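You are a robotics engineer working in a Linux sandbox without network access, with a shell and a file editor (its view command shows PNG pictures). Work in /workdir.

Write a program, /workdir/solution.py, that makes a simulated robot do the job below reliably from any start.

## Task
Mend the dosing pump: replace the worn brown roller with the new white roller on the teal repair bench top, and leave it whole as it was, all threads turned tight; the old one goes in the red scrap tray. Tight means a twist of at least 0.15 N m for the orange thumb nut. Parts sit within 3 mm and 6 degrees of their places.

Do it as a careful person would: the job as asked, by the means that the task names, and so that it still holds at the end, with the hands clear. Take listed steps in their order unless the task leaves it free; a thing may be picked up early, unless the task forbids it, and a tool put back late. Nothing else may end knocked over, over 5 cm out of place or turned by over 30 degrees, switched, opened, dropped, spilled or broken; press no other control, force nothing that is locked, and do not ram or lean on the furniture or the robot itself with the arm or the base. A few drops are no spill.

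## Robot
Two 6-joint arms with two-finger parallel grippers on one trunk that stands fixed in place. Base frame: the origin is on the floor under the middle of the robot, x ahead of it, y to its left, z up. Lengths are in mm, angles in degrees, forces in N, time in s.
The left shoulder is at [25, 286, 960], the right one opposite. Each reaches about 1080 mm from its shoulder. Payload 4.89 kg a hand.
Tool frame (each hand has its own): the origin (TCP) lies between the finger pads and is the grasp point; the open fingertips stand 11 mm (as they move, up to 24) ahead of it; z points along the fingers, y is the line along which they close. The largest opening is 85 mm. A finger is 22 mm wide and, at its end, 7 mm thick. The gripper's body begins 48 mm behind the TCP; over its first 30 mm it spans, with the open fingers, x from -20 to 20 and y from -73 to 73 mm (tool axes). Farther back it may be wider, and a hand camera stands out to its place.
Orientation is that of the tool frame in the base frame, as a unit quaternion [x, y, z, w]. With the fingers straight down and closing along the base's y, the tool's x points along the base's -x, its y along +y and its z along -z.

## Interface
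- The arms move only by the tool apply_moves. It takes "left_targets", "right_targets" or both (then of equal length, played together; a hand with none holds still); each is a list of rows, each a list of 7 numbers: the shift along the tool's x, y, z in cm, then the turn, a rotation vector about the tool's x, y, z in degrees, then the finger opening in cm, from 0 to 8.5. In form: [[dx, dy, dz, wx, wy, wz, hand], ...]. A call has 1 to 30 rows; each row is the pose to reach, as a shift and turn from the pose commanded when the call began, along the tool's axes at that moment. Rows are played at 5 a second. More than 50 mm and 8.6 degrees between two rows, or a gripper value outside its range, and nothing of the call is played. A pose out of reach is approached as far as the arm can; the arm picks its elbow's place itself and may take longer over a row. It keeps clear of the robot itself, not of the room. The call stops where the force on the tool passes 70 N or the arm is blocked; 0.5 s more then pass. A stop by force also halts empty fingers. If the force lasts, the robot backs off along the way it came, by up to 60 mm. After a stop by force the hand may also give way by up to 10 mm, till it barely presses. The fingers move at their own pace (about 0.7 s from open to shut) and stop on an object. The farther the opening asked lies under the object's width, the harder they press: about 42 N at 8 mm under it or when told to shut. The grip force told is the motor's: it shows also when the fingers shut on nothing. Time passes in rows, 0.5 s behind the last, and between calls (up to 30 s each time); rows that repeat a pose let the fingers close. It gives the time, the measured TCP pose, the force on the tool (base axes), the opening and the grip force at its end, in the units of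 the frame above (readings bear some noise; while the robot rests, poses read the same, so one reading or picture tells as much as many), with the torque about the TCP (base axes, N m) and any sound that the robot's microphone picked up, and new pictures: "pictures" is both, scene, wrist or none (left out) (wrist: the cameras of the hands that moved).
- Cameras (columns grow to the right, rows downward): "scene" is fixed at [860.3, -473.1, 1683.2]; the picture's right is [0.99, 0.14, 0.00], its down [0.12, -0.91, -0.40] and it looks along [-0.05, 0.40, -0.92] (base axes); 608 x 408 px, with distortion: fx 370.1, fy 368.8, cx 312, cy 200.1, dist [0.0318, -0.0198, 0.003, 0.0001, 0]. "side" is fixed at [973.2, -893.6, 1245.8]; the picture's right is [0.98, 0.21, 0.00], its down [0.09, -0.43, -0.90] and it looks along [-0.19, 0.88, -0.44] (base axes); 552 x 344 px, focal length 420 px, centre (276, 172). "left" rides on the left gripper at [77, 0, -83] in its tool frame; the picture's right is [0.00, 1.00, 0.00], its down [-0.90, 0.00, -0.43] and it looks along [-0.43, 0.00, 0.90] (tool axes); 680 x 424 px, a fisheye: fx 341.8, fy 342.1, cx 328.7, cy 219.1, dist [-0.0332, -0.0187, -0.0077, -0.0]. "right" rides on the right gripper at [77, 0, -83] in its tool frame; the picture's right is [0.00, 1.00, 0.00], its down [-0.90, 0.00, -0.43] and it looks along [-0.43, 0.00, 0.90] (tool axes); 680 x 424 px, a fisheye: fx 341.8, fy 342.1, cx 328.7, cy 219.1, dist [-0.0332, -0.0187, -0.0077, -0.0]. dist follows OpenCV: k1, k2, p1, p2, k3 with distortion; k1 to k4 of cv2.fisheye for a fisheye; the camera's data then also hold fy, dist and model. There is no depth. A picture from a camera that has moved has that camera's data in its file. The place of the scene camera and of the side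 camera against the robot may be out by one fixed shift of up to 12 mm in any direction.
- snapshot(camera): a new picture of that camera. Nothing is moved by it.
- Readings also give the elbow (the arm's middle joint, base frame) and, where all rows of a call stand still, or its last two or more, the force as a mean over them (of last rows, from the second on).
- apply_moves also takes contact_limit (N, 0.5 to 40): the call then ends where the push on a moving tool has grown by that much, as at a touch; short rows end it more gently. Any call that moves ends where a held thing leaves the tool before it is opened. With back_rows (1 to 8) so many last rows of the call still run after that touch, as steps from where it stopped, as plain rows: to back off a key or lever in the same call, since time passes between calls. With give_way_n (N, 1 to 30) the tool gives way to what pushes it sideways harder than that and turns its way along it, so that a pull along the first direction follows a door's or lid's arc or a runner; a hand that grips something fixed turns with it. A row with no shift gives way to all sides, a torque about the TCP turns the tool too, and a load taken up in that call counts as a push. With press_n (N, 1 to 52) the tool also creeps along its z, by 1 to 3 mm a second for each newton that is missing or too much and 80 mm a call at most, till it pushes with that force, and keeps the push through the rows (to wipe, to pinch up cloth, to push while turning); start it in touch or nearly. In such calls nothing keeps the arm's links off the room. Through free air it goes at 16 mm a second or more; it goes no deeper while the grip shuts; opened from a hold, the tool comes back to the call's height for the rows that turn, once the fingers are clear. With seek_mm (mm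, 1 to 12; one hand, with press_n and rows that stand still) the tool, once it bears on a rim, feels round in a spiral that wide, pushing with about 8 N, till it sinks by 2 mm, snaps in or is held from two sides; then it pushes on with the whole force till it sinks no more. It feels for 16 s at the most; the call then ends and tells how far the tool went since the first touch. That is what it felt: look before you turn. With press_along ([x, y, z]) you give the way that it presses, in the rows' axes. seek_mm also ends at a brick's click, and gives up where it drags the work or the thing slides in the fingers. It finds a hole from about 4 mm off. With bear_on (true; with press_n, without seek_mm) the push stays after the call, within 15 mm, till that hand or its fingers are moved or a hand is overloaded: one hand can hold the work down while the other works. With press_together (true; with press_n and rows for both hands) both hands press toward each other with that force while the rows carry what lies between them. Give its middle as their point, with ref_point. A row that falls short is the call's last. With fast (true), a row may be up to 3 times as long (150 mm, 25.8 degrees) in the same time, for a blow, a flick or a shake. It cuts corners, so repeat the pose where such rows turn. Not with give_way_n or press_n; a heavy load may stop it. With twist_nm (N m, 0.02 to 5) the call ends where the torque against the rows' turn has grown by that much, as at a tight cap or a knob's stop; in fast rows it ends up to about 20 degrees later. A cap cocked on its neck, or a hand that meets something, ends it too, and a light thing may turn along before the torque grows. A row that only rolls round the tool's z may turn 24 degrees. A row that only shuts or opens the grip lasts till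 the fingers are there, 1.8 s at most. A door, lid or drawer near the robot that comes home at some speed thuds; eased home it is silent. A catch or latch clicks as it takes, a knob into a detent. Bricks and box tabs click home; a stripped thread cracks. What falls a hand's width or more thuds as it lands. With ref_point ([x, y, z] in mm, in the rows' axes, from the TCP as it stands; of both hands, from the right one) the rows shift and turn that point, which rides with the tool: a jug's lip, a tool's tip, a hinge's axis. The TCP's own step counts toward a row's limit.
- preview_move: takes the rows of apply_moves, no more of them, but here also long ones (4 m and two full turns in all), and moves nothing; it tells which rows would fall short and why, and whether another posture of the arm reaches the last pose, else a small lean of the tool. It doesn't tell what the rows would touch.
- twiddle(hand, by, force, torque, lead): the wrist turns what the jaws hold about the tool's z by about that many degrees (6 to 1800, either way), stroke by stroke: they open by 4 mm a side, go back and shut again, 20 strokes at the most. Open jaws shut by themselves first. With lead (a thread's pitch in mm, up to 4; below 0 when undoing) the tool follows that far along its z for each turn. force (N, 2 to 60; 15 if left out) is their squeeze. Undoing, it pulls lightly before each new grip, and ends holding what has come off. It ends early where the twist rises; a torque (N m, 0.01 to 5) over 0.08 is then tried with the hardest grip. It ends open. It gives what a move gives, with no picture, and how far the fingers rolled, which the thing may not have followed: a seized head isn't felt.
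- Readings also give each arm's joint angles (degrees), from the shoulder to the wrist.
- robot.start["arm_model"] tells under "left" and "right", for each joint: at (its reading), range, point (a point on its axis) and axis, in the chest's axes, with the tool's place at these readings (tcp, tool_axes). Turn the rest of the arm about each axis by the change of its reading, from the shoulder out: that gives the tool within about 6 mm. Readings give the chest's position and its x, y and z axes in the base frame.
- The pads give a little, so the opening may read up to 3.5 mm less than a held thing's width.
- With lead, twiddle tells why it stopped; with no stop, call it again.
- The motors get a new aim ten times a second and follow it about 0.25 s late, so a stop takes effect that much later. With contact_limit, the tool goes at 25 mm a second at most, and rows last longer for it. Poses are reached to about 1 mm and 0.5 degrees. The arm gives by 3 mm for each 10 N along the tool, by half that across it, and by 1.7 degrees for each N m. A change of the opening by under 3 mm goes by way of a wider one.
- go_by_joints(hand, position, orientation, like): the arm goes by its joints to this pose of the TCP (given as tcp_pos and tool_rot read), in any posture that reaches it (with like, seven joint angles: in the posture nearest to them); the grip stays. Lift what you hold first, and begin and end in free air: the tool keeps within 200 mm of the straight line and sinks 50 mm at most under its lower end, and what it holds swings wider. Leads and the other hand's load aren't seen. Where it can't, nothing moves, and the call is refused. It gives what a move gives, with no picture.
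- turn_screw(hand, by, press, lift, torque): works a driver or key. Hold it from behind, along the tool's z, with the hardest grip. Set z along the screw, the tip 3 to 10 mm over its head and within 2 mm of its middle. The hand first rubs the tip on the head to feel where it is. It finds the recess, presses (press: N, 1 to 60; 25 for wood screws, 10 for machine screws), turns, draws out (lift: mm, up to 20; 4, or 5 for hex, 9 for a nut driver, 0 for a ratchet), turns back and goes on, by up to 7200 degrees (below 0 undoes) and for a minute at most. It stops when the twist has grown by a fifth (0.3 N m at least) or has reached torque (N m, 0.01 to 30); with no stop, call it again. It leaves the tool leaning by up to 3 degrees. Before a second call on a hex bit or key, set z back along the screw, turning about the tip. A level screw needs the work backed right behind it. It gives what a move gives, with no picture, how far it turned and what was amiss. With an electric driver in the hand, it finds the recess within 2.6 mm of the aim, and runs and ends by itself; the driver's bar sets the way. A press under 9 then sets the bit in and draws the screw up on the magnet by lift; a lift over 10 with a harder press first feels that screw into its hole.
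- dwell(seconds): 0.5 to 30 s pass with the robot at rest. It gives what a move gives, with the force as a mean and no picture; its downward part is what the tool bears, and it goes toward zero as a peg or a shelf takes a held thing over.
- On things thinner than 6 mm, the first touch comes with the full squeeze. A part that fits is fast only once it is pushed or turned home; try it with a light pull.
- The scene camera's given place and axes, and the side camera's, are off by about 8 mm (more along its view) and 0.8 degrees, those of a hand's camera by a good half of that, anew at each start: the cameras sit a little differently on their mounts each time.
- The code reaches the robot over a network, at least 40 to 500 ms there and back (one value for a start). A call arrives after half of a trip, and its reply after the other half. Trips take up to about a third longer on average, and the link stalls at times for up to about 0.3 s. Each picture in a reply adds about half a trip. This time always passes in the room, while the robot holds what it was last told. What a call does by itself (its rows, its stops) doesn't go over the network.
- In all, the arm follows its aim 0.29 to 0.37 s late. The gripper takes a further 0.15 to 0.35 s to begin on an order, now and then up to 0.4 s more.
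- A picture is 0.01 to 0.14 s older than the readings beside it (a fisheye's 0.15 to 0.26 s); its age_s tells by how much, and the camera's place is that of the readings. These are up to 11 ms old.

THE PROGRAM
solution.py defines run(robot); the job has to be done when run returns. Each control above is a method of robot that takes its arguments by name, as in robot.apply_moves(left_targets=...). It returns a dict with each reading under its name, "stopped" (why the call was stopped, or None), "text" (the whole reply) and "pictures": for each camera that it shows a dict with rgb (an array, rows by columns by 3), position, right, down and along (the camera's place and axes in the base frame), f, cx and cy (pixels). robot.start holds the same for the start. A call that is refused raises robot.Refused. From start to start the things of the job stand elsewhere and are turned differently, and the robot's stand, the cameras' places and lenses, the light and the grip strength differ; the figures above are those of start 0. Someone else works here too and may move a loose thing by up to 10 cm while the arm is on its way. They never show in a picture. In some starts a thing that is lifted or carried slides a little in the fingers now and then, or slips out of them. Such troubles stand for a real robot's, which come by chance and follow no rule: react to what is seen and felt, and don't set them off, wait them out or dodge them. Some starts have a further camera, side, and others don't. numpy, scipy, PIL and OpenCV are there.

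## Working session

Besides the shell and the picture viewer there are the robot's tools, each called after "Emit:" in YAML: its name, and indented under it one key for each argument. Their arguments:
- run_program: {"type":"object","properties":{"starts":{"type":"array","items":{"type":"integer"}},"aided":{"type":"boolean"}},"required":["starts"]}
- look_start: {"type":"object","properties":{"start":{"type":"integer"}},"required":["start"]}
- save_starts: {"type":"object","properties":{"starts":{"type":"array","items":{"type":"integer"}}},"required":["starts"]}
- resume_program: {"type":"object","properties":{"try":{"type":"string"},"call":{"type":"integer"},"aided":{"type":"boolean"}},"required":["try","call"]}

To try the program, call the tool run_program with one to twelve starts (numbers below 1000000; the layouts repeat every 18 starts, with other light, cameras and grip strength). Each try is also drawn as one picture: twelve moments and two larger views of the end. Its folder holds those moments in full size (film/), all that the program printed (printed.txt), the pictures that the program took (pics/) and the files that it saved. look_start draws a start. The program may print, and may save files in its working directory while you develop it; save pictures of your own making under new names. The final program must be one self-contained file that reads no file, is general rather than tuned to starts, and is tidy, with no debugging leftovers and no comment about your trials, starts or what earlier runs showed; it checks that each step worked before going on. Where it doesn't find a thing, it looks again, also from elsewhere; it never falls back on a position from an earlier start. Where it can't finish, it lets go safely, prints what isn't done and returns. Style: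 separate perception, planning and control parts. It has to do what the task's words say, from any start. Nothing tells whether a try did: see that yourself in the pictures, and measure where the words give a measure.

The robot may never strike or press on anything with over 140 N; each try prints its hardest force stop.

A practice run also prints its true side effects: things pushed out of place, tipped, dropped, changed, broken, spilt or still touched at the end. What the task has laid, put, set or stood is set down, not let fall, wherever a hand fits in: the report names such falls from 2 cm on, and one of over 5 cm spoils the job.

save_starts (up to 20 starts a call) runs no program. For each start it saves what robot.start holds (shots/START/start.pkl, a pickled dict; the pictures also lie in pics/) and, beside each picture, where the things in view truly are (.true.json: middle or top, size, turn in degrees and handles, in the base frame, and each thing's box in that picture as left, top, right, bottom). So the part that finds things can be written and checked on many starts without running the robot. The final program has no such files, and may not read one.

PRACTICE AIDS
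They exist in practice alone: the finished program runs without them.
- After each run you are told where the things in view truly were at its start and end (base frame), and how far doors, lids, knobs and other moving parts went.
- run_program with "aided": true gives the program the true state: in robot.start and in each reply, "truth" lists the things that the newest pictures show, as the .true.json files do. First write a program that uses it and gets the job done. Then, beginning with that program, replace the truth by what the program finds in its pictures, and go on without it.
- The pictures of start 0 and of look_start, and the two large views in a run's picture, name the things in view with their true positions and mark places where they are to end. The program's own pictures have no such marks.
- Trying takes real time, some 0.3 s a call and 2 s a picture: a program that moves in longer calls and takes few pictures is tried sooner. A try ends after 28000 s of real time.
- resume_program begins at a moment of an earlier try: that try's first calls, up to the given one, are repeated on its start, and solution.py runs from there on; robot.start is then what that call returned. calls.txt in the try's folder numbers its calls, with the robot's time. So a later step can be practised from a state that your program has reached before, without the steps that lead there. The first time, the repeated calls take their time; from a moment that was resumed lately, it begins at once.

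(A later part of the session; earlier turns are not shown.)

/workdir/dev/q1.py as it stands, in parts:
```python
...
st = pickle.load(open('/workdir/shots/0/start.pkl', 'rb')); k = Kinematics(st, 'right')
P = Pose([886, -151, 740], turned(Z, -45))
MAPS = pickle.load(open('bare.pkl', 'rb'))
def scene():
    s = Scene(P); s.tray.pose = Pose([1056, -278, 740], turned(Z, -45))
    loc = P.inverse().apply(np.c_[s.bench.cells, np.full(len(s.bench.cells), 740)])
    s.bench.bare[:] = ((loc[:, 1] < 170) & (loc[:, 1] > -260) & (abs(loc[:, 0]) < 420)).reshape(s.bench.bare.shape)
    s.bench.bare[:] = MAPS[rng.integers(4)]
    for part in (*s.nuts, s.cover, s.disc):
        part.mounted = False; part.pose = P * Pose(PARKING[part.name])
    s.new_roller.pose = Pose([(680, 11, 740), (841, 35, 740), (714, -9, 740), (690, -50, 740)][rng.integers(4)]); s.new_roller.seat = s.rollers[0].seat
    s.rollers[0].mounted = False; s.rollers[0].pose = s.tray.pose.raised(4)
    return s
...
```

Emit:
run_program:
  starts: [5009,5010,5011,5012]
  aided: true

```text
start 5009: the program ran to its end; ended at 1130 s after 508 calls; force stops 0; side effects: none; picture: runs/039_start5009/film.png
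truly, at the start (base frame, mm): white roller middle [680.0, 11.0, 753.0], turned -110.0 degrees; white roller middle [881.0, -132.0, 786.0], turned -45.0 degrees; blue rotor disc middle [886.0, -151.0, 809.0], turned -45.0 degrees; clear pump cover middle [886.0, -151.0, 810.0], turned -45.0 degrees; orange thumb nut middle [846.0, -111.0, 822.0], turned -45.0 degrees; orange thumb nut middle [926.0, -190.0, 822.0], turned -45.0 degrees; worn brown roller middle [873.0, -164.0, 786.0], turned -45.0 degrees; scrap top [1056.0, -278.0, 744.0], turned -45.0 degrees
truly, at the end (base frame, mm): white roller middle [809.0, -44.0, 753.0], turned -166.0 degrees; white roller middle [904.0, -156.0, 786.0], turned -45.0 degrees; white roller middle [881.0, -132.0, 786.0], turned -45.0 degrees; blue rotor disc middle [717.0, -158.0, 750.0], turned -45.0 degrees; clear pump cover middle [794.0, -259.0, 744.0], turned -45.0 degrees; orange thumb nut middle [774.0, -94.0, 747.0], turned -36.0 degrees; orange thumb nut middle [903.0, -311.0, 747.0], turned 8.0 degrees; worn brown roller middle [1045.0, -282.0, 757.0], turned 69.0 degrees; scrap top [1056.0, -278.0, 744.0], turned -45.0 degrees; dosing pump middle [903.0, -134.0, 783.0], turned -45.0 degrees
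cal [0.69, 2.67, 8.3, -0.11, -0.22, -0.14] [886.23, -150.58, 739.88] -45.09 0.27
-- rotor disc tilt 39 upturned [-163.0, -143.0, 13.0]
   upright after 36 calls; J6 [31.1, 119.8]
-- right thumb nut tilt 180  [126.0, -100.0, 7.0]
   upright after 53 calls; J6 [31.1, 119.8]
-- white roller tilt 90  [7.0, -216.0, 10.0]
   upright after 33 calls; J6 [31.1, 127.8]
no set-up left thumb nut 90
-- left thumb nut tilt 0  [-119.0, -40.0, 7.0]
   upright after 17 calls; J6 [31.1, 127.8]
-- white roller tilt 90  [-171.0, -69.0, 10.0]
   upright after 36 calls; J6 [31.1, 127.8]
The pump is mended.
calls 508 pics 80 sim 1130.2 wall 1532 cpu 51

start 5010: the program ran to its end; ended at 1099 s after 580 calls; force stops 0; side effects: none; picture: runs/039_start5010/film.png
truly, at the start (base frame, mm): white roller middle [781.0, -89.0, 753.0], turned -8.0 degrees; white roller middle [904.0, -156.0, 786.0], turned -45.0 degrees; blue rotor disc middle [886.0, -151.0, 809.0], turned -45.0 degrees; clear pump cover middle [886.0, -151.0, 810.0], turned -45.0 degrees; orange thumb nut middle [846.0, -111.0, 822.0], turned -45.0 degrees; orange thumb nut middle [926.0, -190.0, 822.0], turned -45.0 degrees; worn brown roller middle [873.0, -164.0, 786.0], turned -45.0 degrees; scrap top [1056.0, -278.0, 744.0], turned -45.0 degrees
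truly, at the end (base frame, mm): white roller middle [809.0, -45.0, 753.0], turned 69.0 degrees; white roller middle [904.0, -156.0, 786.0], turned -45.0 degrees; white roller middle [881.0, -132.0, 786.0], turned -45.0 degrees; blue rotor disc middle [717.0, -157.0, 750.0], turned -45.0 degrees; clear pump cover middle [794.0, -257.0, 744.0], turned -45.0 degrees; orange thumb nut middle [759.0, -80.0, 747.0], turned 138.0 degrees; orange thumb nut middle [905.0, -297.0, 747.0], turned -16.0 degrees; worn brown roller middle [1051.0, -290.0, 757.0], turned 68.0 degrees; scrap top [1056.0, -278.0, 744.0], turned -45.0 degrees; dosing pump middle [903.0, -134.0, 783.0], turned -45.0 degrees
cal [-2.38, -2.27, -6.56, 0.27, -0.27, -0.13] [885.88, -151.16, 739.29] -45.12 0.28
-- rotor disc tilt 0 upturned [-166.0, -148.0, 10.0]
   upright after 58 calls; J6 [31.0, 119.9]
-- right thumb nut tilt 180  [116.0, -89.0, 7.0]
   upright after 53 calls; J6 [31.0, 127.8]
-- white roller tilt 90  [-99.0, -205.0, 10.0]
   upright after 36 calls; J6 [31.0, 127.8]
-- left thumb nut tilt 180  [-141.0, -40.0, 7.0]
   upright after 76 calls; J6 [31.0, 127.8]
The pump is mended.
calls 580 pics 91 sim 1098.8 wall 1533 cpu 78

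start 5011: the program ran to its end; ended at 1109 s after 587 calls; force stops 0; side effects: none; picture: runs/039_start5011/film.png
truly, at the start (base frame, mm): white roller middle [801.0, -67.0, 753.0], turned 171.0 degrees; white roller middle [881.0, -132.0, 786.0], turned -45.0 degrees; blue rotor disc middle [886.0, -151.0, 809.0], turned -45.0 degrees; clear pump cover middle [886.0, -151.0, 810.0], turned -45.0 degrees; orange thumb nut middle [846.0, -111.0, 822.0], turned -45.0 degrees; orange thumb nut middle [926.0, -190.0, 822.0], turned -45.0 degrees; worn brown roller middle [873.0, -164.0, 786.0], turned -45.0 degrees; scrap top [1056.0, -278.0, 744.0], turned -45.0 degrees
truly, at the end (base frame, mm): white roller middle [809.0, -44.0, 753.0], turned -30.0 degrees; white roller middle [904.0, -156.0, 786.0], turned -45.0 degrees; white roller middle [881.0, -132.0, 786.0], turned -45.0 degrees; blue rotor disc middle [717.0, -158.0, 750.0], turned -45.0 degrees; clear pump cover middle [793.0, -257.0, 744.0], turned -45.0 degrees; orange thumb nut middle [760.0, -79.0, 747.0], turned 10.0 degrees; orange thumb nut middle [904.0, -295.0, 747.0], turned 167.0 degrees; worn brown roller middle [1045.0, -284.0, 757.0], turned 69.0 degrees; scrap top [1056.0, -278.0, 744.0], turned -45.0 degrees; dosing pump middle [903.0, -134.0, 783.0], turned -45.0 degrees
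cal [-1.1, -2.56, 2.46, 0.62, 0.32, -0.39] [885.86, -150.58, 739.81] -45.11 0.29
-- rotor disc tilt 39 upturned [-166.0, -153.0, 13.0]
   upright after 40 calls; J6 [31.4, 120.0]
set-up failed the right thumb nut slipped out of the fingers
no set-up right thumb nut 165
-- right thumb nut tilt 0  [-169.0, -50.0, 7.0]
   upright after 17 calls; J6 [31.4, 127.3]
set-up failed the white roller was not where it had been
-- white roller tilt 0  [-172.0, 16.0, 13.0]
   upright after 17 calls; J6 [31.4, 127.3]
no set-up left thumb nut 90
-- left thumb nut tilt 0  [-140.0, -62.0, 7.0]
   upright after 17 calls; J6 [31.4, 127.3]
-- white roller tilt 90  [151.0, -142.0, 10.0]
   upright after 36 calls; J6 [31.4, 127.7]
set-up failed the right thumb nut slipped out of the fingers
no set-up right thumb nut 165
-- right thumb nut tilt 0  [-166.0, -99.0, 7.0]
   upright after 17 calls; J6 [31.4, 127.7]
-- white roller tilt 90  [171.0, -100.0, 10.0]
   upright after 32 calls; J6 [31.4, 127.7]
The pump is mended.
calls 587 pics 107 sim 1108.8 wall 1554 cpu 60

start 5012: the program ran to its end; ended at 1299 s after 632 calls; force stops 0; side effects: none; picture: runs/039_start5012/film.png
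truly, at the start (base frame, mm): white roller middle [738.0, -116.0, 753.0], turned -123.0 degrees; blue rotor disc middle [886.0, -151.0, 809.0], turned -45.0 degrees; clear pump cover middle [886.0, -151.0, 810.0], turned -45.0 degrees; orange thumb nut middle [846.0, -111.0, 822.0], turned -45.0 degrees; orange thumb nut middle [926.0, -190.0, 822.0], turned -45.0 degrees; worn brown roller middle [873.0, -164.0, 786.0], turned -45.0 degrees; scrap top [1056.0, -278.0, 744.0], turned -45.0 degrees
truly, at the end (base frame, mm): white roller middle [809.0, -46.0, 753.0], turned -128.0 degrees; white roller middle [904.0, -156.0, 786.0], turned -45.0 degrees; white roller middle [881.0, -132.0, 786.0], turned -45.0 degrees; blue rotor disc middle [687.0, -158.0, 750.0], turned -44.0 degrees; clear pump cover middle [794.0, -257.0, 744.0], turned -45.0 degrees; orange thumb nut middle [774.0, -95.0, 747.0], turned -48.0 degrees; orange thumb nut middle [905.0, -295.0, 747.0], turned -17.0 degrees; worn brown roller middle [1044.0, -282.0, 757.0], turned 68.0 degrees; scrap top [1056.0, -278.0, 744.0], turned -45.0 degrees; dosing pump middle [903.0, -134.0, 783.0], turned -45.0 degrees
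cal [-1.84, -4.97, 0.25, 0.17, 0.25, -0.09] [886.04, -151.13, 739.53] -44.94 0.29
-- rotor disc tilt 36 upturned [-168.0, -153.0, 12.0]
   upright after 36 calls; J6 [31.8, 119.9]
-- right thumb nut tilt 180  [114.0, -89.0, 7.0]
   upright after 53 calls; J6 [31.8, 127.3]
-- white roller tilt 90  [-66.0, -215.0, 10.0]
   upright after 37 calls; J6 [31.8, 127.3]
no set-up left thumb nut 90
-- left thumb nut tilt 0  [-119.0, -20.0, 7.0]
   upright after 17 calls; J6 [31.8, 127.3]
-- white roller tilt 90  [148.0, -142.0, 10.0]
   upright after 36 calls; J6 [31.8, 127.3]
-- right thumb nut tilt 180  [116.0, -90.0, 7.0]
   upright after 53 calls; J6 [31.8, 127.3]
The pump is mended.
calls 632 pics 99 sim 1299.3 wall 1743 cpu 69
```

```bash
cd /workdir && cp dev/main.py dev/main_v8.py && cp -r dev/src dev/src_v8 && cp dev/main.py solution.py; cat runs/039_start50*/log.txt | grep -o "STOP stopped in row [0-9]* (right hand): .\{40\}" | sed 's/row [0-9]*//' | sort | uniq -c; grep -h "^##" runs/039_start5011/log.txt | cut -c1-120 | head -20; awk 'length>120' solution.py | wc -l; wc -l solution.py; python3 -m pyflakes solution.py 2>&1 | head; grep -n "open(\|pickle\|truth\|import " solution.py; diff dev/main_v7.py solution.py
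```

```text
    100 STOP stopped in  (right hand): the force on the tool changed by as much
## 174 t=355.6 -- rotor disc tilt 39 upturned [-166.0, -153.0, 13.0]
## 214 t=429.1    upright after 40 calls; J6 [31.4, 120.0]
## 267 t=537.9 set-up failed the right thumb nut slipped out of the fingers
## 316 t=621.3 no set-up right thumb nut 165
## 316 t=621.3 -- right thumb nut tilt 0  [-169.0, -50.0, 7.0]
## 333 t=651.7    upright after 17 calls; J6 [31.4, 127.3]
## 336 t=656.7 set-up failed the white roller was not where it had been
## 348 t=676.2 -- white roller tilt 0  [-172.0, 16.0, 13.0]
## 365 t=702.4    upright after 17 calls; J6 [31.4, 127.3]
## 365 t=702.4 no set-up left thumb nut 90
## 365 t=702.4 -- left thumb nut tilt 0  [-140.0, -62.0, 7.0]
## 382 t=726.3    upright after 17 calls; J6 [31.4, 127.3]
## 422 t=801.9 -- white roller tilt 90  [151.0, -142.0, 10.0]
## 458 t=865.3    upright after 36 calls; J6 [31.4, 127.7]
## 490 t=932.4 set-up failed the right thumb nut slipped out of the fingers
## 496 t=942.0 no set-up right thumb nut 165
## 496 t=942.0 -- right thumb nut tilt 0  [-166.0, -99.0, 7.0]
## 513 t=971.2    upright after 17 calls; J6 [31.4, 127.7]
## 553 t=1048.6 -- white roller tilt 90  [171.0, -100.0, 10.0]
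## 585 t=1102.4    upright after 32 calls; J6 [31.4, 127.7]
0
1903 solution.py
python3.13: No module named pyflakes
6:import itertools
7:from contextlib import suppress
8:from dataclasses import dataclass, replace
9:from functools import cached_property, lru_cache, partial
11:import cv2
12:import numpy as np
13:from scipy import linalg, ndimage
14:from scipy.spatial.transform import Rotation
884a885,886
> # How far the fingers may point out of the arm's plane. Much farther right, the open hand meets the arm's own wrist.
> RIGHTWARD_LEAN, LEFTWARD_LEAN = 40, 61
890a893,894
> # Fallen parts are turned over farther out in the open, where the hand can lean far over.
> RIGHTING_PLACE = (-205, -130, 0)
911,912c915,916
<     def _wrist(self, p, fingers):
<         """The first wrist joint in the arm's plane, and the way from it to the tool's axis."""
---
>     def _plane(self, p, fingers):
>         """The wrist's centre, and the normal of the plane in which the arm then stands."""
915c919,923
<         normal = turned(Z, pan) @ Y
---
>         return centre, turned(Z, pan) @ Y
> 
>     def _wrist(self, p, fingers):
>         """The first wrist joint in the arm's plane, and the way from it to the tool's axis."""
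>         centre, normal = self._plane(p, fingers)
928c936
<         wrist = self._wrist(tool.p, tool.axis)[0]
---
>         wrist, normal = self._wrist(tool.p, tool.axis)[0], self._plane(tool.p, tool.axis)[1]
929a938
>                 and -RIGHTWARD_LEAN <= 90 - angle_between(tool.axis, normal) <= LEFTWARD_LEAN
998,1000c1007,1010
<         roll, shift, tip = self.kinematics.roll(start), goal.p - start.p, goal.axis - start.axis
<         turn = self.kinematics.roll(goal) - roll
<         steps = max(length(shift[:2]) / stride, (abs(turn) + angle_between(start.axis, goal.axis)) / 7)
---
>         begin, end = (np.r_[pose.p, rotation_vector(swing(-Z, pose.axis)), self.kinematics.roll(pose)]
>                       for pose in (start, goal))
>         change = end - begin
>         steps = max(length(change[:2]) / stride, (abs(change[6]) + length(change[3:6])) / 7)
1003,1004c1013,1014
<         poses = [self.kinematics.with_roll(start.p + share * shift, unit(start.axis + share * tip), roll + share * turn)
<                  for share in np.linspace(0, 1, 2 + int(steps))]
---
>         poses = [self.kinematics.with_roll(state[:3], turned(state[3:6]) @ -Z, state[6])
>                  for state in np.linspace(begin, end, 2 + int(steps))]
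1142c1152,1154
<         shape, level, wish = part.shape, self.relief.level, self.pump.apply(PARKING.get(part.name, SPARE_PARKING))
---
>         shape, level, leans = part.shape, self.relief.level, self._leans(part.shape, held, tilt)
>         righting = tilt != 0 or min(leans, default=0) < -RIGHTWARD_LEAN
>         wish = self.pump.apply(RIGHTING_PLACE if righting else PARKING.get(part.name, SPARE_PARKING))
1147c1159
<         for lean in self._leans(shape, held, tilt):
---
>         for lean in leans:
```

View /workdir/runs/039_start5012/film.png

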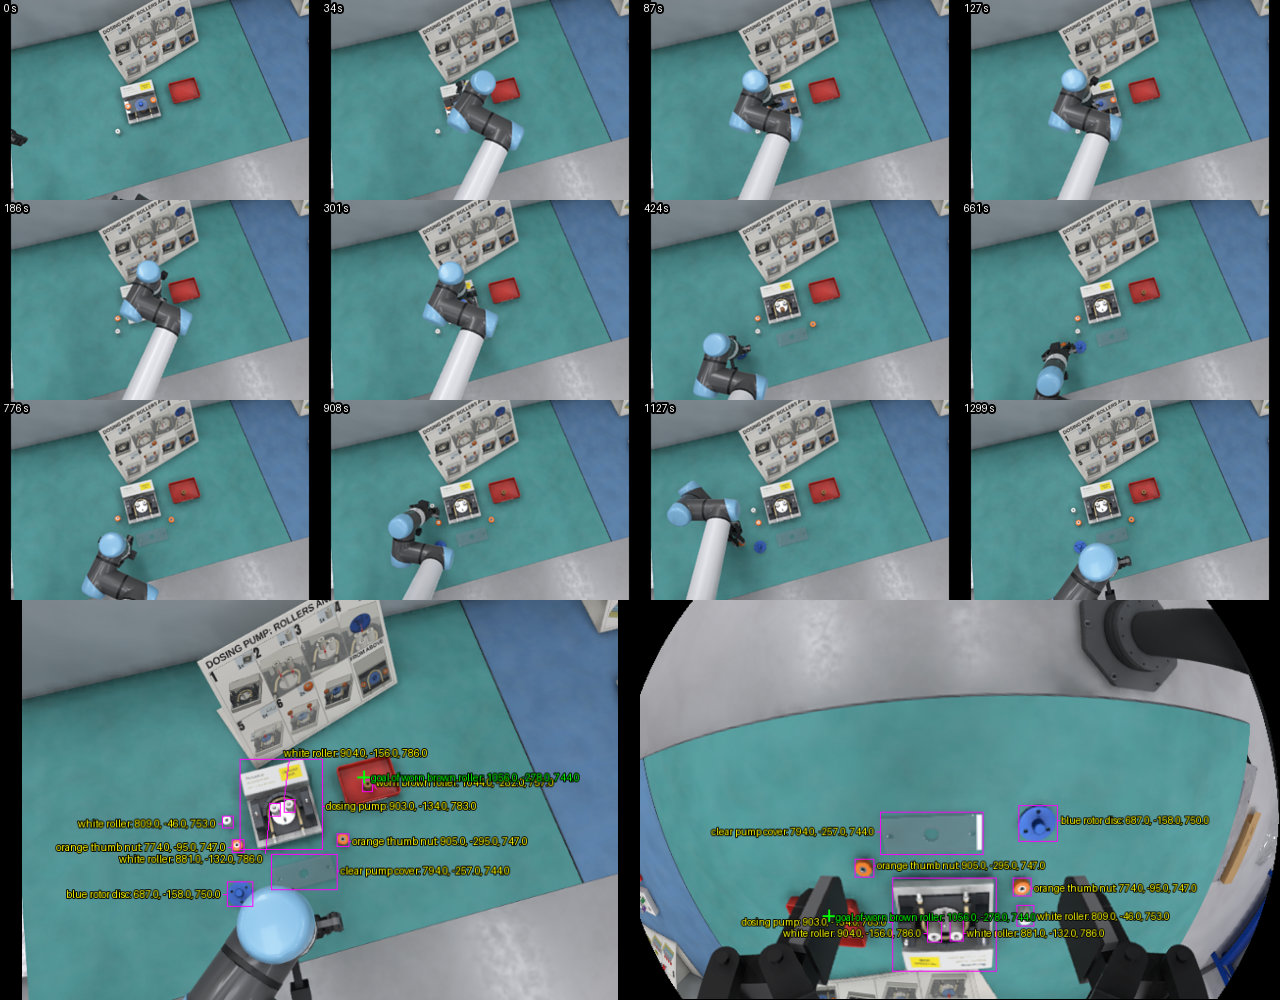

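Emit:
run_program:
  starts: [6000,6001,6002,6003,6004,6005,6006,6007,6008,6009,6010,6011]

```text
start 6000: the program ran to its end; ended at 720 s after 352 calls; force stops 0; side effects: none; picture: runs/040_start6000/film.png
truly, at the start (base frame, mm): white roller middle [781.0, -89.0, 753.0], turned -8.0 degrees; white roller middle [881.0, -132.0, 786.0], turned -45.0 degrees; blue rotor disc middle [886.0, -151.0, 809.0], turned -45.0 degrees; clear pump cover middle [886.0, -151.0, 810.0], turned -45.0 degrees; orange thumb nut middle [846.0, -111.0, 822.0], turned -45.0 degrees; orange thumb nut middle [926.0, -190.0, 822.0], turned -45.0 degrees; worn brown roller middle [873.0, -164.0, 786.0], turned -45.0 degrees; scrap top [1056.0, -278.0, 744.0], turned -45.0 degrees
truly, at the end (base frame, mm): white roller middle [873.0, -164.0, 786.0], turned 23.0 degrees; white roller middle [881.0, -133.0, 786.0], turned -45.0 degrees; blue rotor disc middle [886.0, -151.0, 809.0], turned -45.0 degrees; clear pump cover middle [885.0, -151.0, 810.0], turned -45.0 degrees; orange thumb nut middle [846.0, -111.0, 822.0], turned 120.0 degrees; orange thumb nut middle [925.0, -191.0, 822.0], turned 120.0 degrees; worn brown roller middle [1053.0, -276.0, 757.0], turned -82.0 degrees; scrap top [1056.0, -278.0, 744.0], turned -45.0 degrees; dosing pump middle [902.0, -134.0, 783.0], turned -45.0 degrees
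The left thumb nut is tight at 0.33 N m.
The right thumb nut is tight at 0.37 N m.
The pump is mended.

start 6001: the program ran to its end; ended at 738 s after 352 calls; force stops 0; side effects: none; picture: runs/040_start6001/film.png
truly, at the start (base frame, mm): white roller middle [801.0, -67.0, 753.0], turned 171.0 degrees; blue rotor disc middle [886.0, -151.0, 809.0], turned -45.0 degrees; clear pump cover middle [886.0, -151.0, 810.0], turned -45.0 degrees; orange thumb nut middle [846.0, -111.0, 822.0], turned -45.0 degrees; orange thumb nut middle [926.0, -190.0, 822.0], turned -45.0 degrees; worn brown roller middle [873.0, -164.0, 786.0], turned -45.0 degrees; scrap top [1056.0, -278.0, 744.0], turned -45.0 degrees
truly, at the end (base frame, mm): white roller middle [872.0, -165.0, 786.0], turned -148.0 degrees; white roller middle [881.0, -133.0, 786.0], turned -45.0 degrees; blue rotor disc middle [885.0, -151.0, 809.0], turned -45.0 degrees; clear pump cover middle [885.0, -151.0, 810.0], turned -45.0 degrees; orange thumb nut middle [846.0, -112.0, 822.0], turned 119.0 degrees; orange thumb nut middle [925.0, -191.0, 822.0], turned 114.0 degrees; worn brown roller middle [1046.0, -282.0, 757.0], turned 68.0 degrees; scrap top [1056.0, -278.0, 744.0], turned -45.0 degrees; dosing pump middle [902.0, -134.0, 783.0], turned -45.0 degrees
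The left thumb nut is tight at 0.40 N m.
The right thumb nut is tight at 0.37 N m.
The pump is mended.

start 6002: the program ran to its end; ended at 702 s after 379 calls; force stops 0; side effects: none; picture: runs/040_start6002/film.png
truly, at the start (base frame, mm): white roller middle [738.0, -116.0, 753.0], turned -123.0 degrees; white roller middle [881.0, -132.0, 786.0], turned -45.0 degrees; blue rotor disc middle [886.0, -151.0, 809.0], turned -45.0 degrees; clear pump cover middle [886.0, -151.0, 810.0], turned -45.0 degrees; orange thumb nut middle [846.0, -111.0, 822.0], turned -45.0 degrees; orange thumb nut middle [926.0, -190.0, 822.0], turned -45.0 degrees; worn brown roller middle [873.0, -164.0, 786.0], turned -45.0 degrees; scrap top [1056.0, -278.0, 744.0], turned -45.0 degrees
truly, at the end (base frame, mm): white roller middle [873.0, -164.0, 786.0], turned -128.0 degrees; blue rotor disc middle [886.0, -150.0, 809.0], turned -46.0 degrees; clear pump cover middle [887.0, -151.0, 810.0], turned -45.0 degrees; orange thumb nut middle [846.0, -111.0, 822.0], turned 100.0 degrees; orange thumb nut middle [925.0, -191.0, 822.0], turned 116.0 degrees; worn brown roller middle [1044.0, -281.0, 757.0], turned 68.0 degrees; scrap top [1056.0, -278.0, 744.0], turned -45.0 degrees; dosing pump middle [902.0, -134.0, 783.0], turned -45.0 degrees
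The left thumb nut is tight at 0.40 N m.
Trying again: the right thumb nut did not sit well in the fingers.
The right thumb nut is tight at 0.35 N m.
The pump is mended.

start 6003: the program ran to its end; ended at 769 s after 394 calls; force stops 0; side effects: none; picture: runs/040_start6003/film.png
truly, at the start (base frame, mm): white roller middle [874.0, 19.0, 753.0], turned 30.0 degrees; white roller middle [904.0, -156.0, 786.0], turned -45.0 degrees; blue rotor disc middle [886.0, -151.0, 809.0], turned -45.0 degrees; clear pump cover middle [886.0, -151.0, 810.0], turned -45.0 degrees; orange thumb nut middle [846.0, -111.0, 822.0], turned -45.0 degrees; orange thumb nut middle [926.0, -190.0, 822.0], turned -45.0 degrees; worn brown roller middle [873.0, -164.0, 786.0], turned -45.0 degrees; scrap top [1056.0, -278.0, 744.0], turned -45.0 degrees; leaflet middle [986.0, 117.0, 873.0], turned -41.0 degrees
truly, at the end (base frame, mm): white roller middle [873.0, -164.0, 786.0], turned 48.0 degrees; white roller middle [904.0, -156.0, 786.0], turned -45.0 degrees; white roller middle [881.0, -132.0, 786.0], turned -45.0 degrees; blue rotor disc middle [887.0, -150.0, 809.0], turned -45.0 degrees; clear pump cover middle [886.0, -152.0, 810.0], turned -45.0 degrees; orange thumb nut middle [846.0, -111.0, 822.0], turned 109.0 degrees; orange thumb nut middle [925.0, -190.0, 822.0], turned 111.0 degrees; worn brown roller middle [1053.0, -276.0, 757.0], turned -81.0 degrees; scrap top [1056.0, -278.0, 744.0], turned -45.0 degrees; dosing pump middle [903.0, -134.0, 783.0], turned -45.0 degrees
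Trying again: the left thumb nut slipped out of the fingers.
The left thumb nut is tight at 0.39 N m.
The right thumb nut is tight at 0.37 N m.
The pump is mended.

start 6004: the program ran to its end; ended at 732 s after 358 calls; force stops 0; side effects: none; picture: runs/040_start6004/film.png
truly, at the start (base frame, mm): white roller middle [723.0, -8.0, 753.0], turned 94.0 degrees; white roller middle [904.0, -156.0, 786.0], turned -45.0 degrees; blue rotor disc middle [886.0, -151.0, 809.0], turned -45.0 degrees; clear pump cover middle [886.0, -151.0, 810.0], turned -45.0 degrees; orange thumb nut middle [846.0, -111.0, 822.0], turned -45.0 degrees; orange thumb nut middle [926.0, -190.0, 822.0], turned -45.0 degrees; worn brown roller middle [873.0, -164.0, 786.0], turned -45.0 degrees; scrap top [1056.0, -278.0, 744.0], turned -45.0 degrees
truly, at the end (base frame, mm): white roller middle [872.0, -164.0, 786.0], turned 96.0 degrees; white roller middle [904.0, -156.0, 786.0], turned -45.0 degrees; blue rotor disc middle [887.0, -150.0, 809.0], turned -45.0 degrees; clear pump cover middle [886.0, -150.0, 810.0], turned -45.0 degrees; orange thumb nut middle [846.0, -111.0, 822.0], turned 107.0 degrees; orange thumb nut middle [926.0, -190.0, 822.0], turned 103.0 degrees; worn brown roller middle [1045.0, -281.0, 757.0], turned 68.0 degrees; scrap top [1056.0, -278.0, 744.0], turned -45.0 degrees; dosing pump middle [903.0, -134.0, 783.0], turned -45.0 degrees
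The left thumb nut is tight at 0.45 N m.
The right thumb nut is tight at 0.43 N m.
The pump is mended.

start 6005: the program ran to its end; ended at 682 s after 353 calls; force stops 0; side effects: none; picture: runs/040_start6005/film.png
truly, at the start (base frame, mm): white roller middle [771.0, 64.0, 753.0], turned -110.0 degrees; white roller middle [904.0, -156.0, 786.0], turned -45.0 degrees; blue rotor disc middle [886.0, -151.0, 809.0], turned -45.0 degrees; clear pump cover middle [886.0, -151.0, 810.0], turned -45.0 degrees; orange thumb nut middle [846.0, -111.0, 822.0], turned -45.0 degrees; orange thumb nut middle [926.0, -190.0, 822.0], turned -45.0 degrees; worn brown roller middle [873.0, -164.0, 786.0], turned -45.0 degrees; scrap top [1056.0, -278.0, 744.0], turned -45.0 degrees
truly, at the end (base frame, mm): white roller middle [872.0, -164.0, 786.0], turned -108.0 degrees; white roller middle [904.0, -156.0, 786.0], turned -45.0 degrees; blue rotor disc middle [885.0, -150.0, 809.0], turned -45.0 degrees; clear pump cover middle [886.0, -150.0, 810.0], turned -45.0 degrees; orange thumb nut middle [846.0, -111.0, 822.0], turned 111.0 degrees; orange thumb nut middle [925.0, -190.0, 822.0], turned 120.0 degrees; worn brown roller middle [1045.0, -282.0, 757.0], turned 68.0 degrees; scrap top [1056.0, -278.0, 744.0], turned -45.0 degrees; dosing pump middle [902.0, -134.0, 783.0], turned -45.0 degrees
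The left thumb nut is tight at 0.33 N m.
The right thumb nut is tight at 0.34 N m.
The pump is mended.

start 6006: the program ran to its end; ended at 754 s after 360 calls; force stops 0; side effects: none; picture: runs/040_start6006/film.png
truly, at the start (base frame, mm): white roller middle [649.0, 2.0, 753.0], turned -112.0 degrees; white roller middle [904.0, -156.0, 786.0], turned -45.0 degrees; blue rotor disc middle [886.0, -151.0, 809.0], turned -45.0 degrees; clear pump cover middle [886.0, -151.0, 810.0], turned -45.0 degrees; orange thumb nut middle [846.0, -111.0, 822.0], turned -45.0 degrees; orange thumb nut middle [926.0, -190.0, 822.0], turned -45.0 degrees; worn brown roller middle [873.0, -164.0, 786.0], turned -45.0 degrees; scrap top [1056.0, -278.0, 744.0], turned -45.0 degrees
truly, at the end (base frame, mm): white roller middle [873.0, -164.0, 786.0], turned -112.0 degrees; white roller middle [904.0, -156.0, 786.0], turned -45.0 degrees; blue rotor disc middle [886.0, -150.0, 809.0], turned -45.0 degrees; clear pump cover middle [886.0, -150.0, 810.0], turned -45.0 degrees; orange thumb nut middle [847.0, -111.0, 822.0], turned 113.0 degrees; orange thumb nut middle [926.0, -191.0, 822.0], turned 111.0 degrees; worn brown roller middle [1047.0, -283.0, 757.0], turned 68.0 degrees; scrap top [1056.0, -278.0, 744.0], turned -45.0 degrees; dosing pump middle [903.0, -134.0, 783.0], turned -45.0 degrees
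The left thumb nut is tight at 0.41 N m.
The right thumb nut is tight at 0.38 N m.
The pump is mended.

start 6007: the program ran to its end; ended at 795 s after 371 calls; force stops 0; side effects: none; picture: runs/040_start6007/film.png
truly, at the start (base frame, mm): white roller middle [744.0, -100.0, 753.0], turned 100.0 degrees; blue rotor disc middle [886.0, -151.0, 809.0], turned -45.0 degrees; clear pump cover middle [886.0, -151.0, 810.0], turned -45.0 degrees; orange thumb nut middle [846.0, -111.0, 822.0], turned -45.0 degrees; orange thumb nut middle [926.0, -190.0, 822.0], turned -45.0 degrees; worn brown roller middle [873.0, -164.0, 786.0], turned -45.0 degrees; scrap top [1056.0, -278.0, 744.0], turned -45.0 degrees; dosing pump middle [903.0, -134.0, 783.0], turned -45.0 degrees
truly, at the end (base frame, mm): white roller middle [873.0, -164.0, 786.0], turned 101.0 degrees; blue rotor disc middle [886.0, -151.0, 809.0], turned -45.0 degrees; clear pump cover middle [886.0, -150.0, 810.0], turned -45.0 degrees; orange thumb nut middle [846.0, -111.0, 822.0], turned 94.0 degrees; orange thumb nut middle [925.0, -190.0, 822.0], turned 96.0 degrees; worn brown roller middle [1045.0, -283.0, 757.0], turned 74.0 degrees; scrap top [1056.0, -278.0, 744.0], turned -45.0 degrees; dosing pump middle [902.0, -134.0, 783.0], turned -45.0 degrees
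The left thumb nut is tight at 0.39 N m.
Trying again: the right thumb nut was not where it had been.
The right thumb nut is tight at 0.36 N m.
The pump is mended.

start 6008: the program ran to its end; ended at 680 s after 359 calls; force stops 0; side effects: none; picture: runs/040_start6008/film.png
truly, at the start (base frame, mm): white roller middle [832.0, -8.0, 753.0], turned -170.0 degrees; blue rotor disc middle [886.0, -151.0, 809.0], turned -45.0 degrees; clear pump cover middle [886.0, -151.0, 810.0], turned -45.0 degrees; orange thumb nut middle [846.0, -111.0, 822.0], turned -45.0 degrees; orange thumb nut middle [926.0, -190.0, 822.0], turned -45.0 degrees; worn brown roller middle [873.0, -164.0, 786.0], turned -45.0 degrees; scrap top [1056.0, -278.0, 744.0], turned -45.0 degrees
truly, at the end (base frame, mm): white roller middle [873.0, -164.0, 786.0], turned -168.0 degrees; white roller middle [881.0, -132.0, 786.0], turned -45.0 degrees; blue rotor disc middle [886.0, -150.0, 809.0], turned -45.0 degrees; clear pump cover middle [887.0, -150.0, 810.0], turned -45.0 degrees; orange thumb nut middle [846.0, -111.0, 822.0], turned 103.0 degrees; orange thumb nut middle [926.0, -190.0, 822.0], turned 117.0 degrees; worn brown roller middle [1046.0, -282.0, 757.0], turned 68.0 degrees; scrap top [1056.0, -278.0, 744.0], turned -45.0 degrees; dosing pump middle [903.0, -134.0, 783.0], turned -45.0 degrees
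The left thumb nut is tight at 0.39 N m.
The right thumb nut is tight at 0.45 N m.
The pump is mended.

start 6009: the program ran to its end; ended at 637 s after 354 calls; force stops 0; side effects: none; picture: runs/040_start6009/film.png
truly, at the start (base frame, mm): white roller middle [805.0, -26.0, 753.0], turned -133.0 degrees; white roller middle [881.0, -203.0, 786.0], turned -45.0 degrees; blue rotor disc middle [886.0, -221.0, 809.0], turned -45.0 degrees; clear pump cover middle [886.0, -221.0, 810.0], turned -45.0 degrees; orange thumb nut middle [846.0, -182.0, 822.0], turned -45.0 degrees; orange thumb nut middle [926.0, -261.0, 822.0], turned -45.0 degrees; worn brown roller middle [873.0, -235.0, 786.0], turned -45.0 degrees; scrap top [960.0, -351.0, 744.0], turned 48.0 degrees
truly, at the end (base frame, mm): white roller middle [872.0, -235.0, 786.0], turned -129.0 degrees; white roller middle [881.0, -203.0, 786.0], turned -45.0 degrees; blue rotor disc middle [886.0, -221.0, 809.0], turned -45.0 degrees; clear pump cover middle [885.0, -221.0, 810.0], turned -45.0 degrees; orange thumb nut middle [846.0, -182.0, 822.0], turned 113.0 degrees; orange thumb nut middle [925.0, -261.0, 822.0], turned 109.0 degrees; worn brown roller middle [956.0, -355.0, 757.0], turned -86.0 degrees; scrap top [960.0, -351.0, 744.0], turned 48.0 degrees; dosing pump middle [902.0, -205.0, 783.0], turned -45.0 degrees; red scrap tray middle [960.0, -351.0, 753.0], turned 48.0 degrees
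The left thumb nut is tight at 0.43 N m.
The right thumb nut is tight at 0.33 N m.
The pump is mended.

start 6010: the program ran to its end; ended at 821 s after 366 calls; force stops 0; side effects: none; picture: runs/040_start6010/film.png
truly, at the start (base frame, mm): white roller middle [625.0, -28.0, 753.0], turned 55.0 degrees; white roller middle [846.0, -168.0, 786.0], turned -45.0 degrees; blue rotor disc middle [851.0, -186.0, 809.0], turned -45.0 degrees; clear pump cover middle [851.0, -186.0, 810.0], turned -45.0 degrees; orange thumb nut middle [811.0, -147.0, 822.0], turned -45.0 degrees; orange thumb nut middle [890.0, -226.0, 822.0], turned -45.0 degrees; worn brown roller middle [837.0, -200.0, 786.0], turned -45.0 degrees; scrap top [1020.0, -313.0, 744.0], turned -45.0 degrees; dosing pump middle [867.0, -170.0, 783.0], turned -45.0 degrees
truly, at the end (base frame, mm): white roller middle [836.0, -200.0, 786.0], turned 57.0 degrees; white roller middle [845.0, -168.0, 786.0], turned -45.0 degrees; blue rotor disc middle [850.0, -185.0, 809.0], turned -46.0 degrees; clear pump cover middle [850.0, -185.0, 810.0], turned -45.0 degrees; orange thumb nut middle [811.0, -146.0, 822.0], turned 112.0 degrees; orange thumb nut middle [890.0, -226.0, 822.0], turned 106.0 degrees; worn brown roller middle [1024.0, -318.0, 757.0], turned 113.0 degrees; scrap top [1020.0, -313.0, 744.0], turned -45.0 degrees; dosing pump middle [867.0, -169.0, 783.0], turned -45.0 degrees
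The left thumb nut is tight at 0.39 N m.
The right thumb nut is tight at 0.50 N m.
The pump is mended.

start 6011: the program ran to its end; ended at 721 s after 355 calls; force stops 0; side effects: none; picture: runs/040_start6011/film.png
truly, at the start (base frame, mm): white roller middle [831.0, 34.0, 753.0], turned -142.0 degrees; white roller middle [881.0, -132.0, 786.0], turned -45.0 degrees; blue rotor disc middle [886.0, -151.0, 809.0], turned -45.0 degrees; clear pump cover middle [886.0, -151.0, 810.0], turned -45.0 degrees; orange thumb nut middle [846.0, -111.0, 822.0], turned -45.0 degrees; orange thumb nut middle [926.0, -190.0, 822.0], turned -45.0 degrees; worn brown roller middle [873.0, -164.0, 786.0], turned -45.0 degrees; scrap top [1056.0, -278.0, 744.0], turned -45.0 degrees; dosing pump middle [903.0, -134.0, 783.0], turned -45.0 degrees
truly, at the end (base frame, mm): white roller middle [873.0, -164.0, 786.0], turned -143.0 degrees; white roller middle [881.0, -132.0, 786.0], turned -45.0 degrees; blue rotor disc middle [886.0, -150.0, 809.0], turned -46.0 degrees; clear pump cover middle [885.0, -151.0, 810.0], turned -45.0 degrees; orange thumb nut middle [846.0, -111.0, 822.0], turned 111.0 degrees; orange thumb nut middle [925.0, -190.0, 822.0], turned 111.0 degrees; worn brown roller middle [1045.0, -281.0, 757.0], turned 69.0 degrees; scrap top [1056.0, -278.0, 744.0], turned -45.0 degrees; dosing pump middle [902.0, -134.0, 783.0], turned -45.0 degrees
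The left thumb nut is tight at 0.41 N m.
The right thumb nut is tight at 0.40 N m.
The pump is mended.
```

View /workdir/runs/040_start6003/film.png

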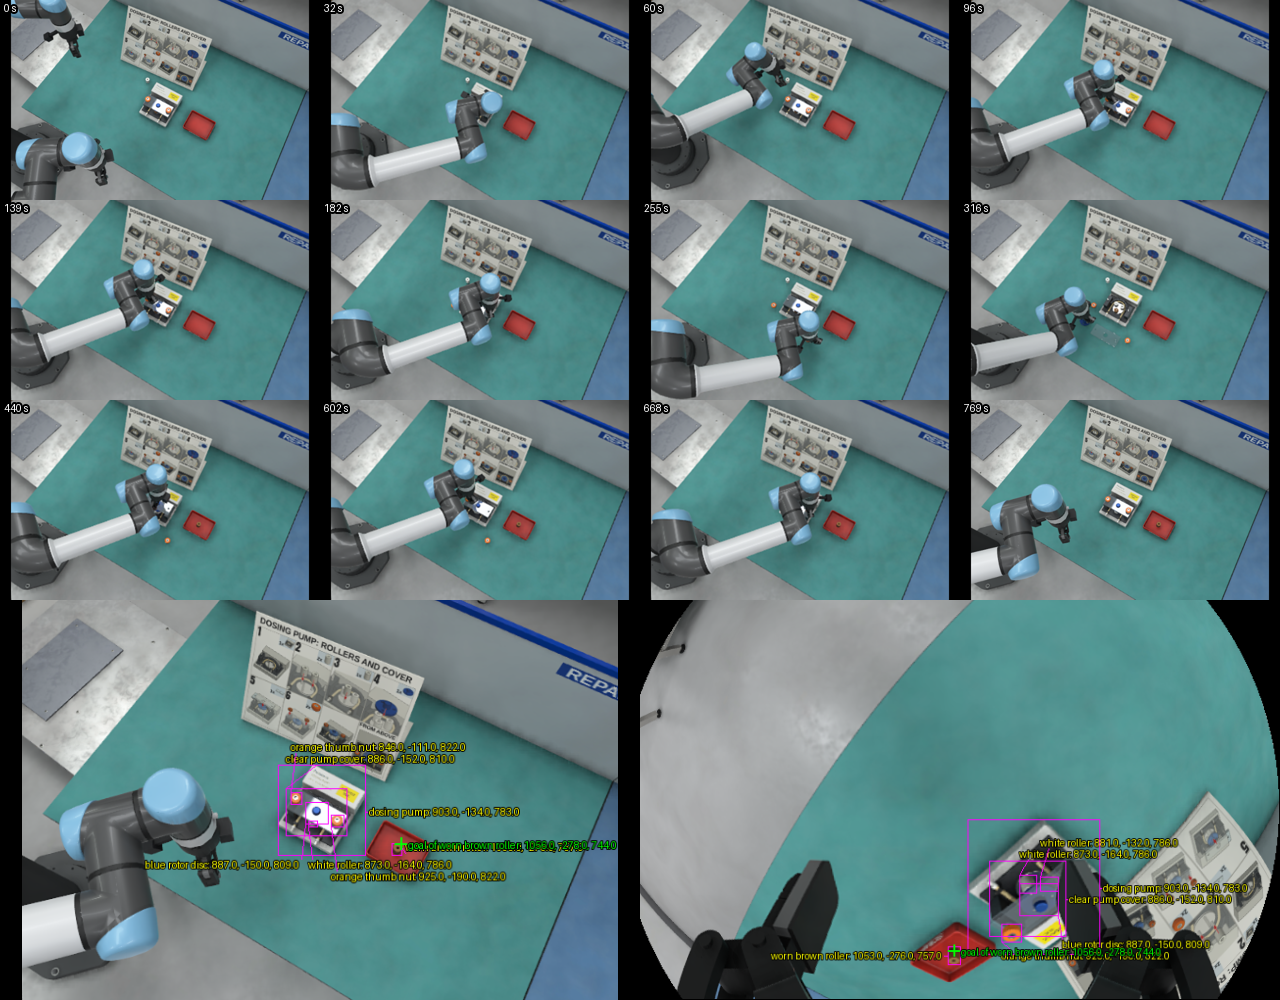

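View /workdir/runs/040_start6009/film.png

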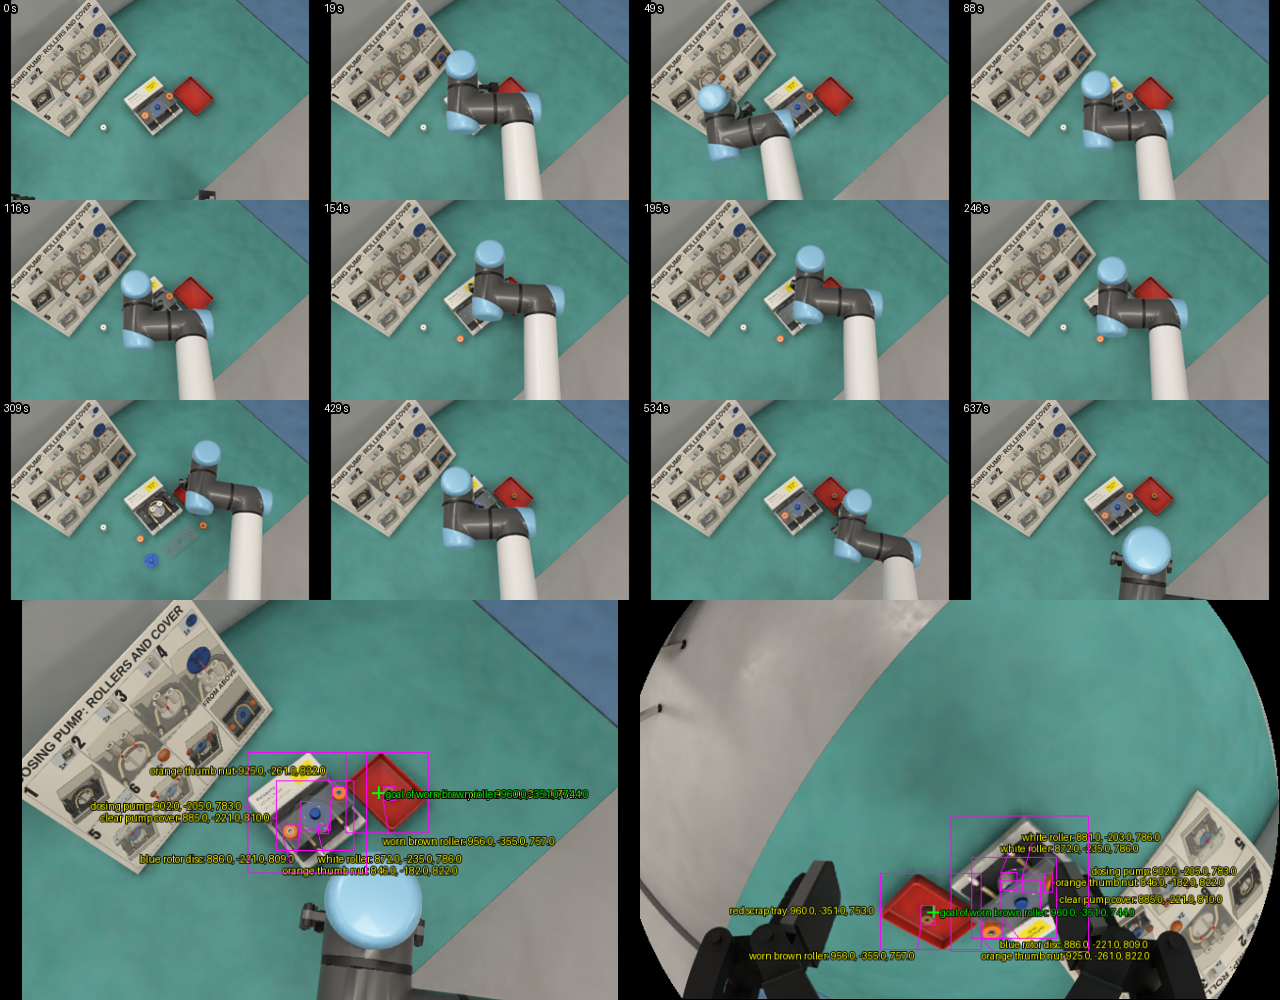

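```bash
cd /workdir/dev && export OMP_NUM_THREADS=1
sed 's/\[886, -151, 740\]/[886, -221, 740]/; s/Pose(\[1056, -278, 740\], turned(Z, -45))/Pose([960, -351, 740], turned(Z, 48))/' q1.py > q1c.py
sed 's/\[886, -151, 740\]/[851, -186, 740]/; s/\[1056, -278, 740\]/[1020, -313, 740]/' q1.py > q1d.py
timeout 500 python3 q1c.py 40 72 > q1c.log 2>/dev/null & timeout 500 python3 q1d.py 40 73 > q1d.log 2>/dev/null; wait; echo C; cat q1c.log; echo D; cat q1d.log; cmp main_v8.py ../solution.py && echo "solution.py is the tested file"
```

```text
C
('disc142', (120, 'seat')) 9
('disc142', (38, 120, 'seat')) 2
('disc142', (None, 120, 'seat')) 1
('nut180', (90, 20, 'seat')) 7
('nut180', (None, 90, 20, 'seat')) 5
('nut60', ('seat',)) 5
('nut60', (0, 'seat')) 5
('nut60', (None, 0, 'seat')) 2
('nut90', (0, 'seat')) 7
('nut90', (20, 'seat')) 1
('nut90', (None, 0, 'seat')) 4
('roller', (0, 'seat')) 10
('roller', (20, 'seat')) 1
('roller', (None, 0, 'seat')) 1
('upturned', (38, 120, 'seat')) 12
worst sideways lean on a path 30.0
cpu s [ 1.2  7.  16.6]
D
('disc142', (120, 'seat')) 10
('disc142', (38, 120, 'seat')) 2
('nut180', (90, 0, 'seat')) 8
('nut180', (None, 90, 0, 'seat')) 4
('nut60', ('seat',)) 5
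('nut60', (0, 'seat')) 7
('nut90', (0, 'seat')) 5
('nut90', (20, 'seat')) 3
('nut90', (None, 0, 'seat')) 4
('roller', ('seat',)) 1
('roller', (0, 'seat')) 8
('roller', (20, 'seat')) 3
('roller', (None, 0, 'seat')) 1
('upturned', (38, 120, 'seat')) 12
worst sideways lean on a path 30.0
cpu s [ 1.1  6.9 16.3]
solution.py is the tested file
```

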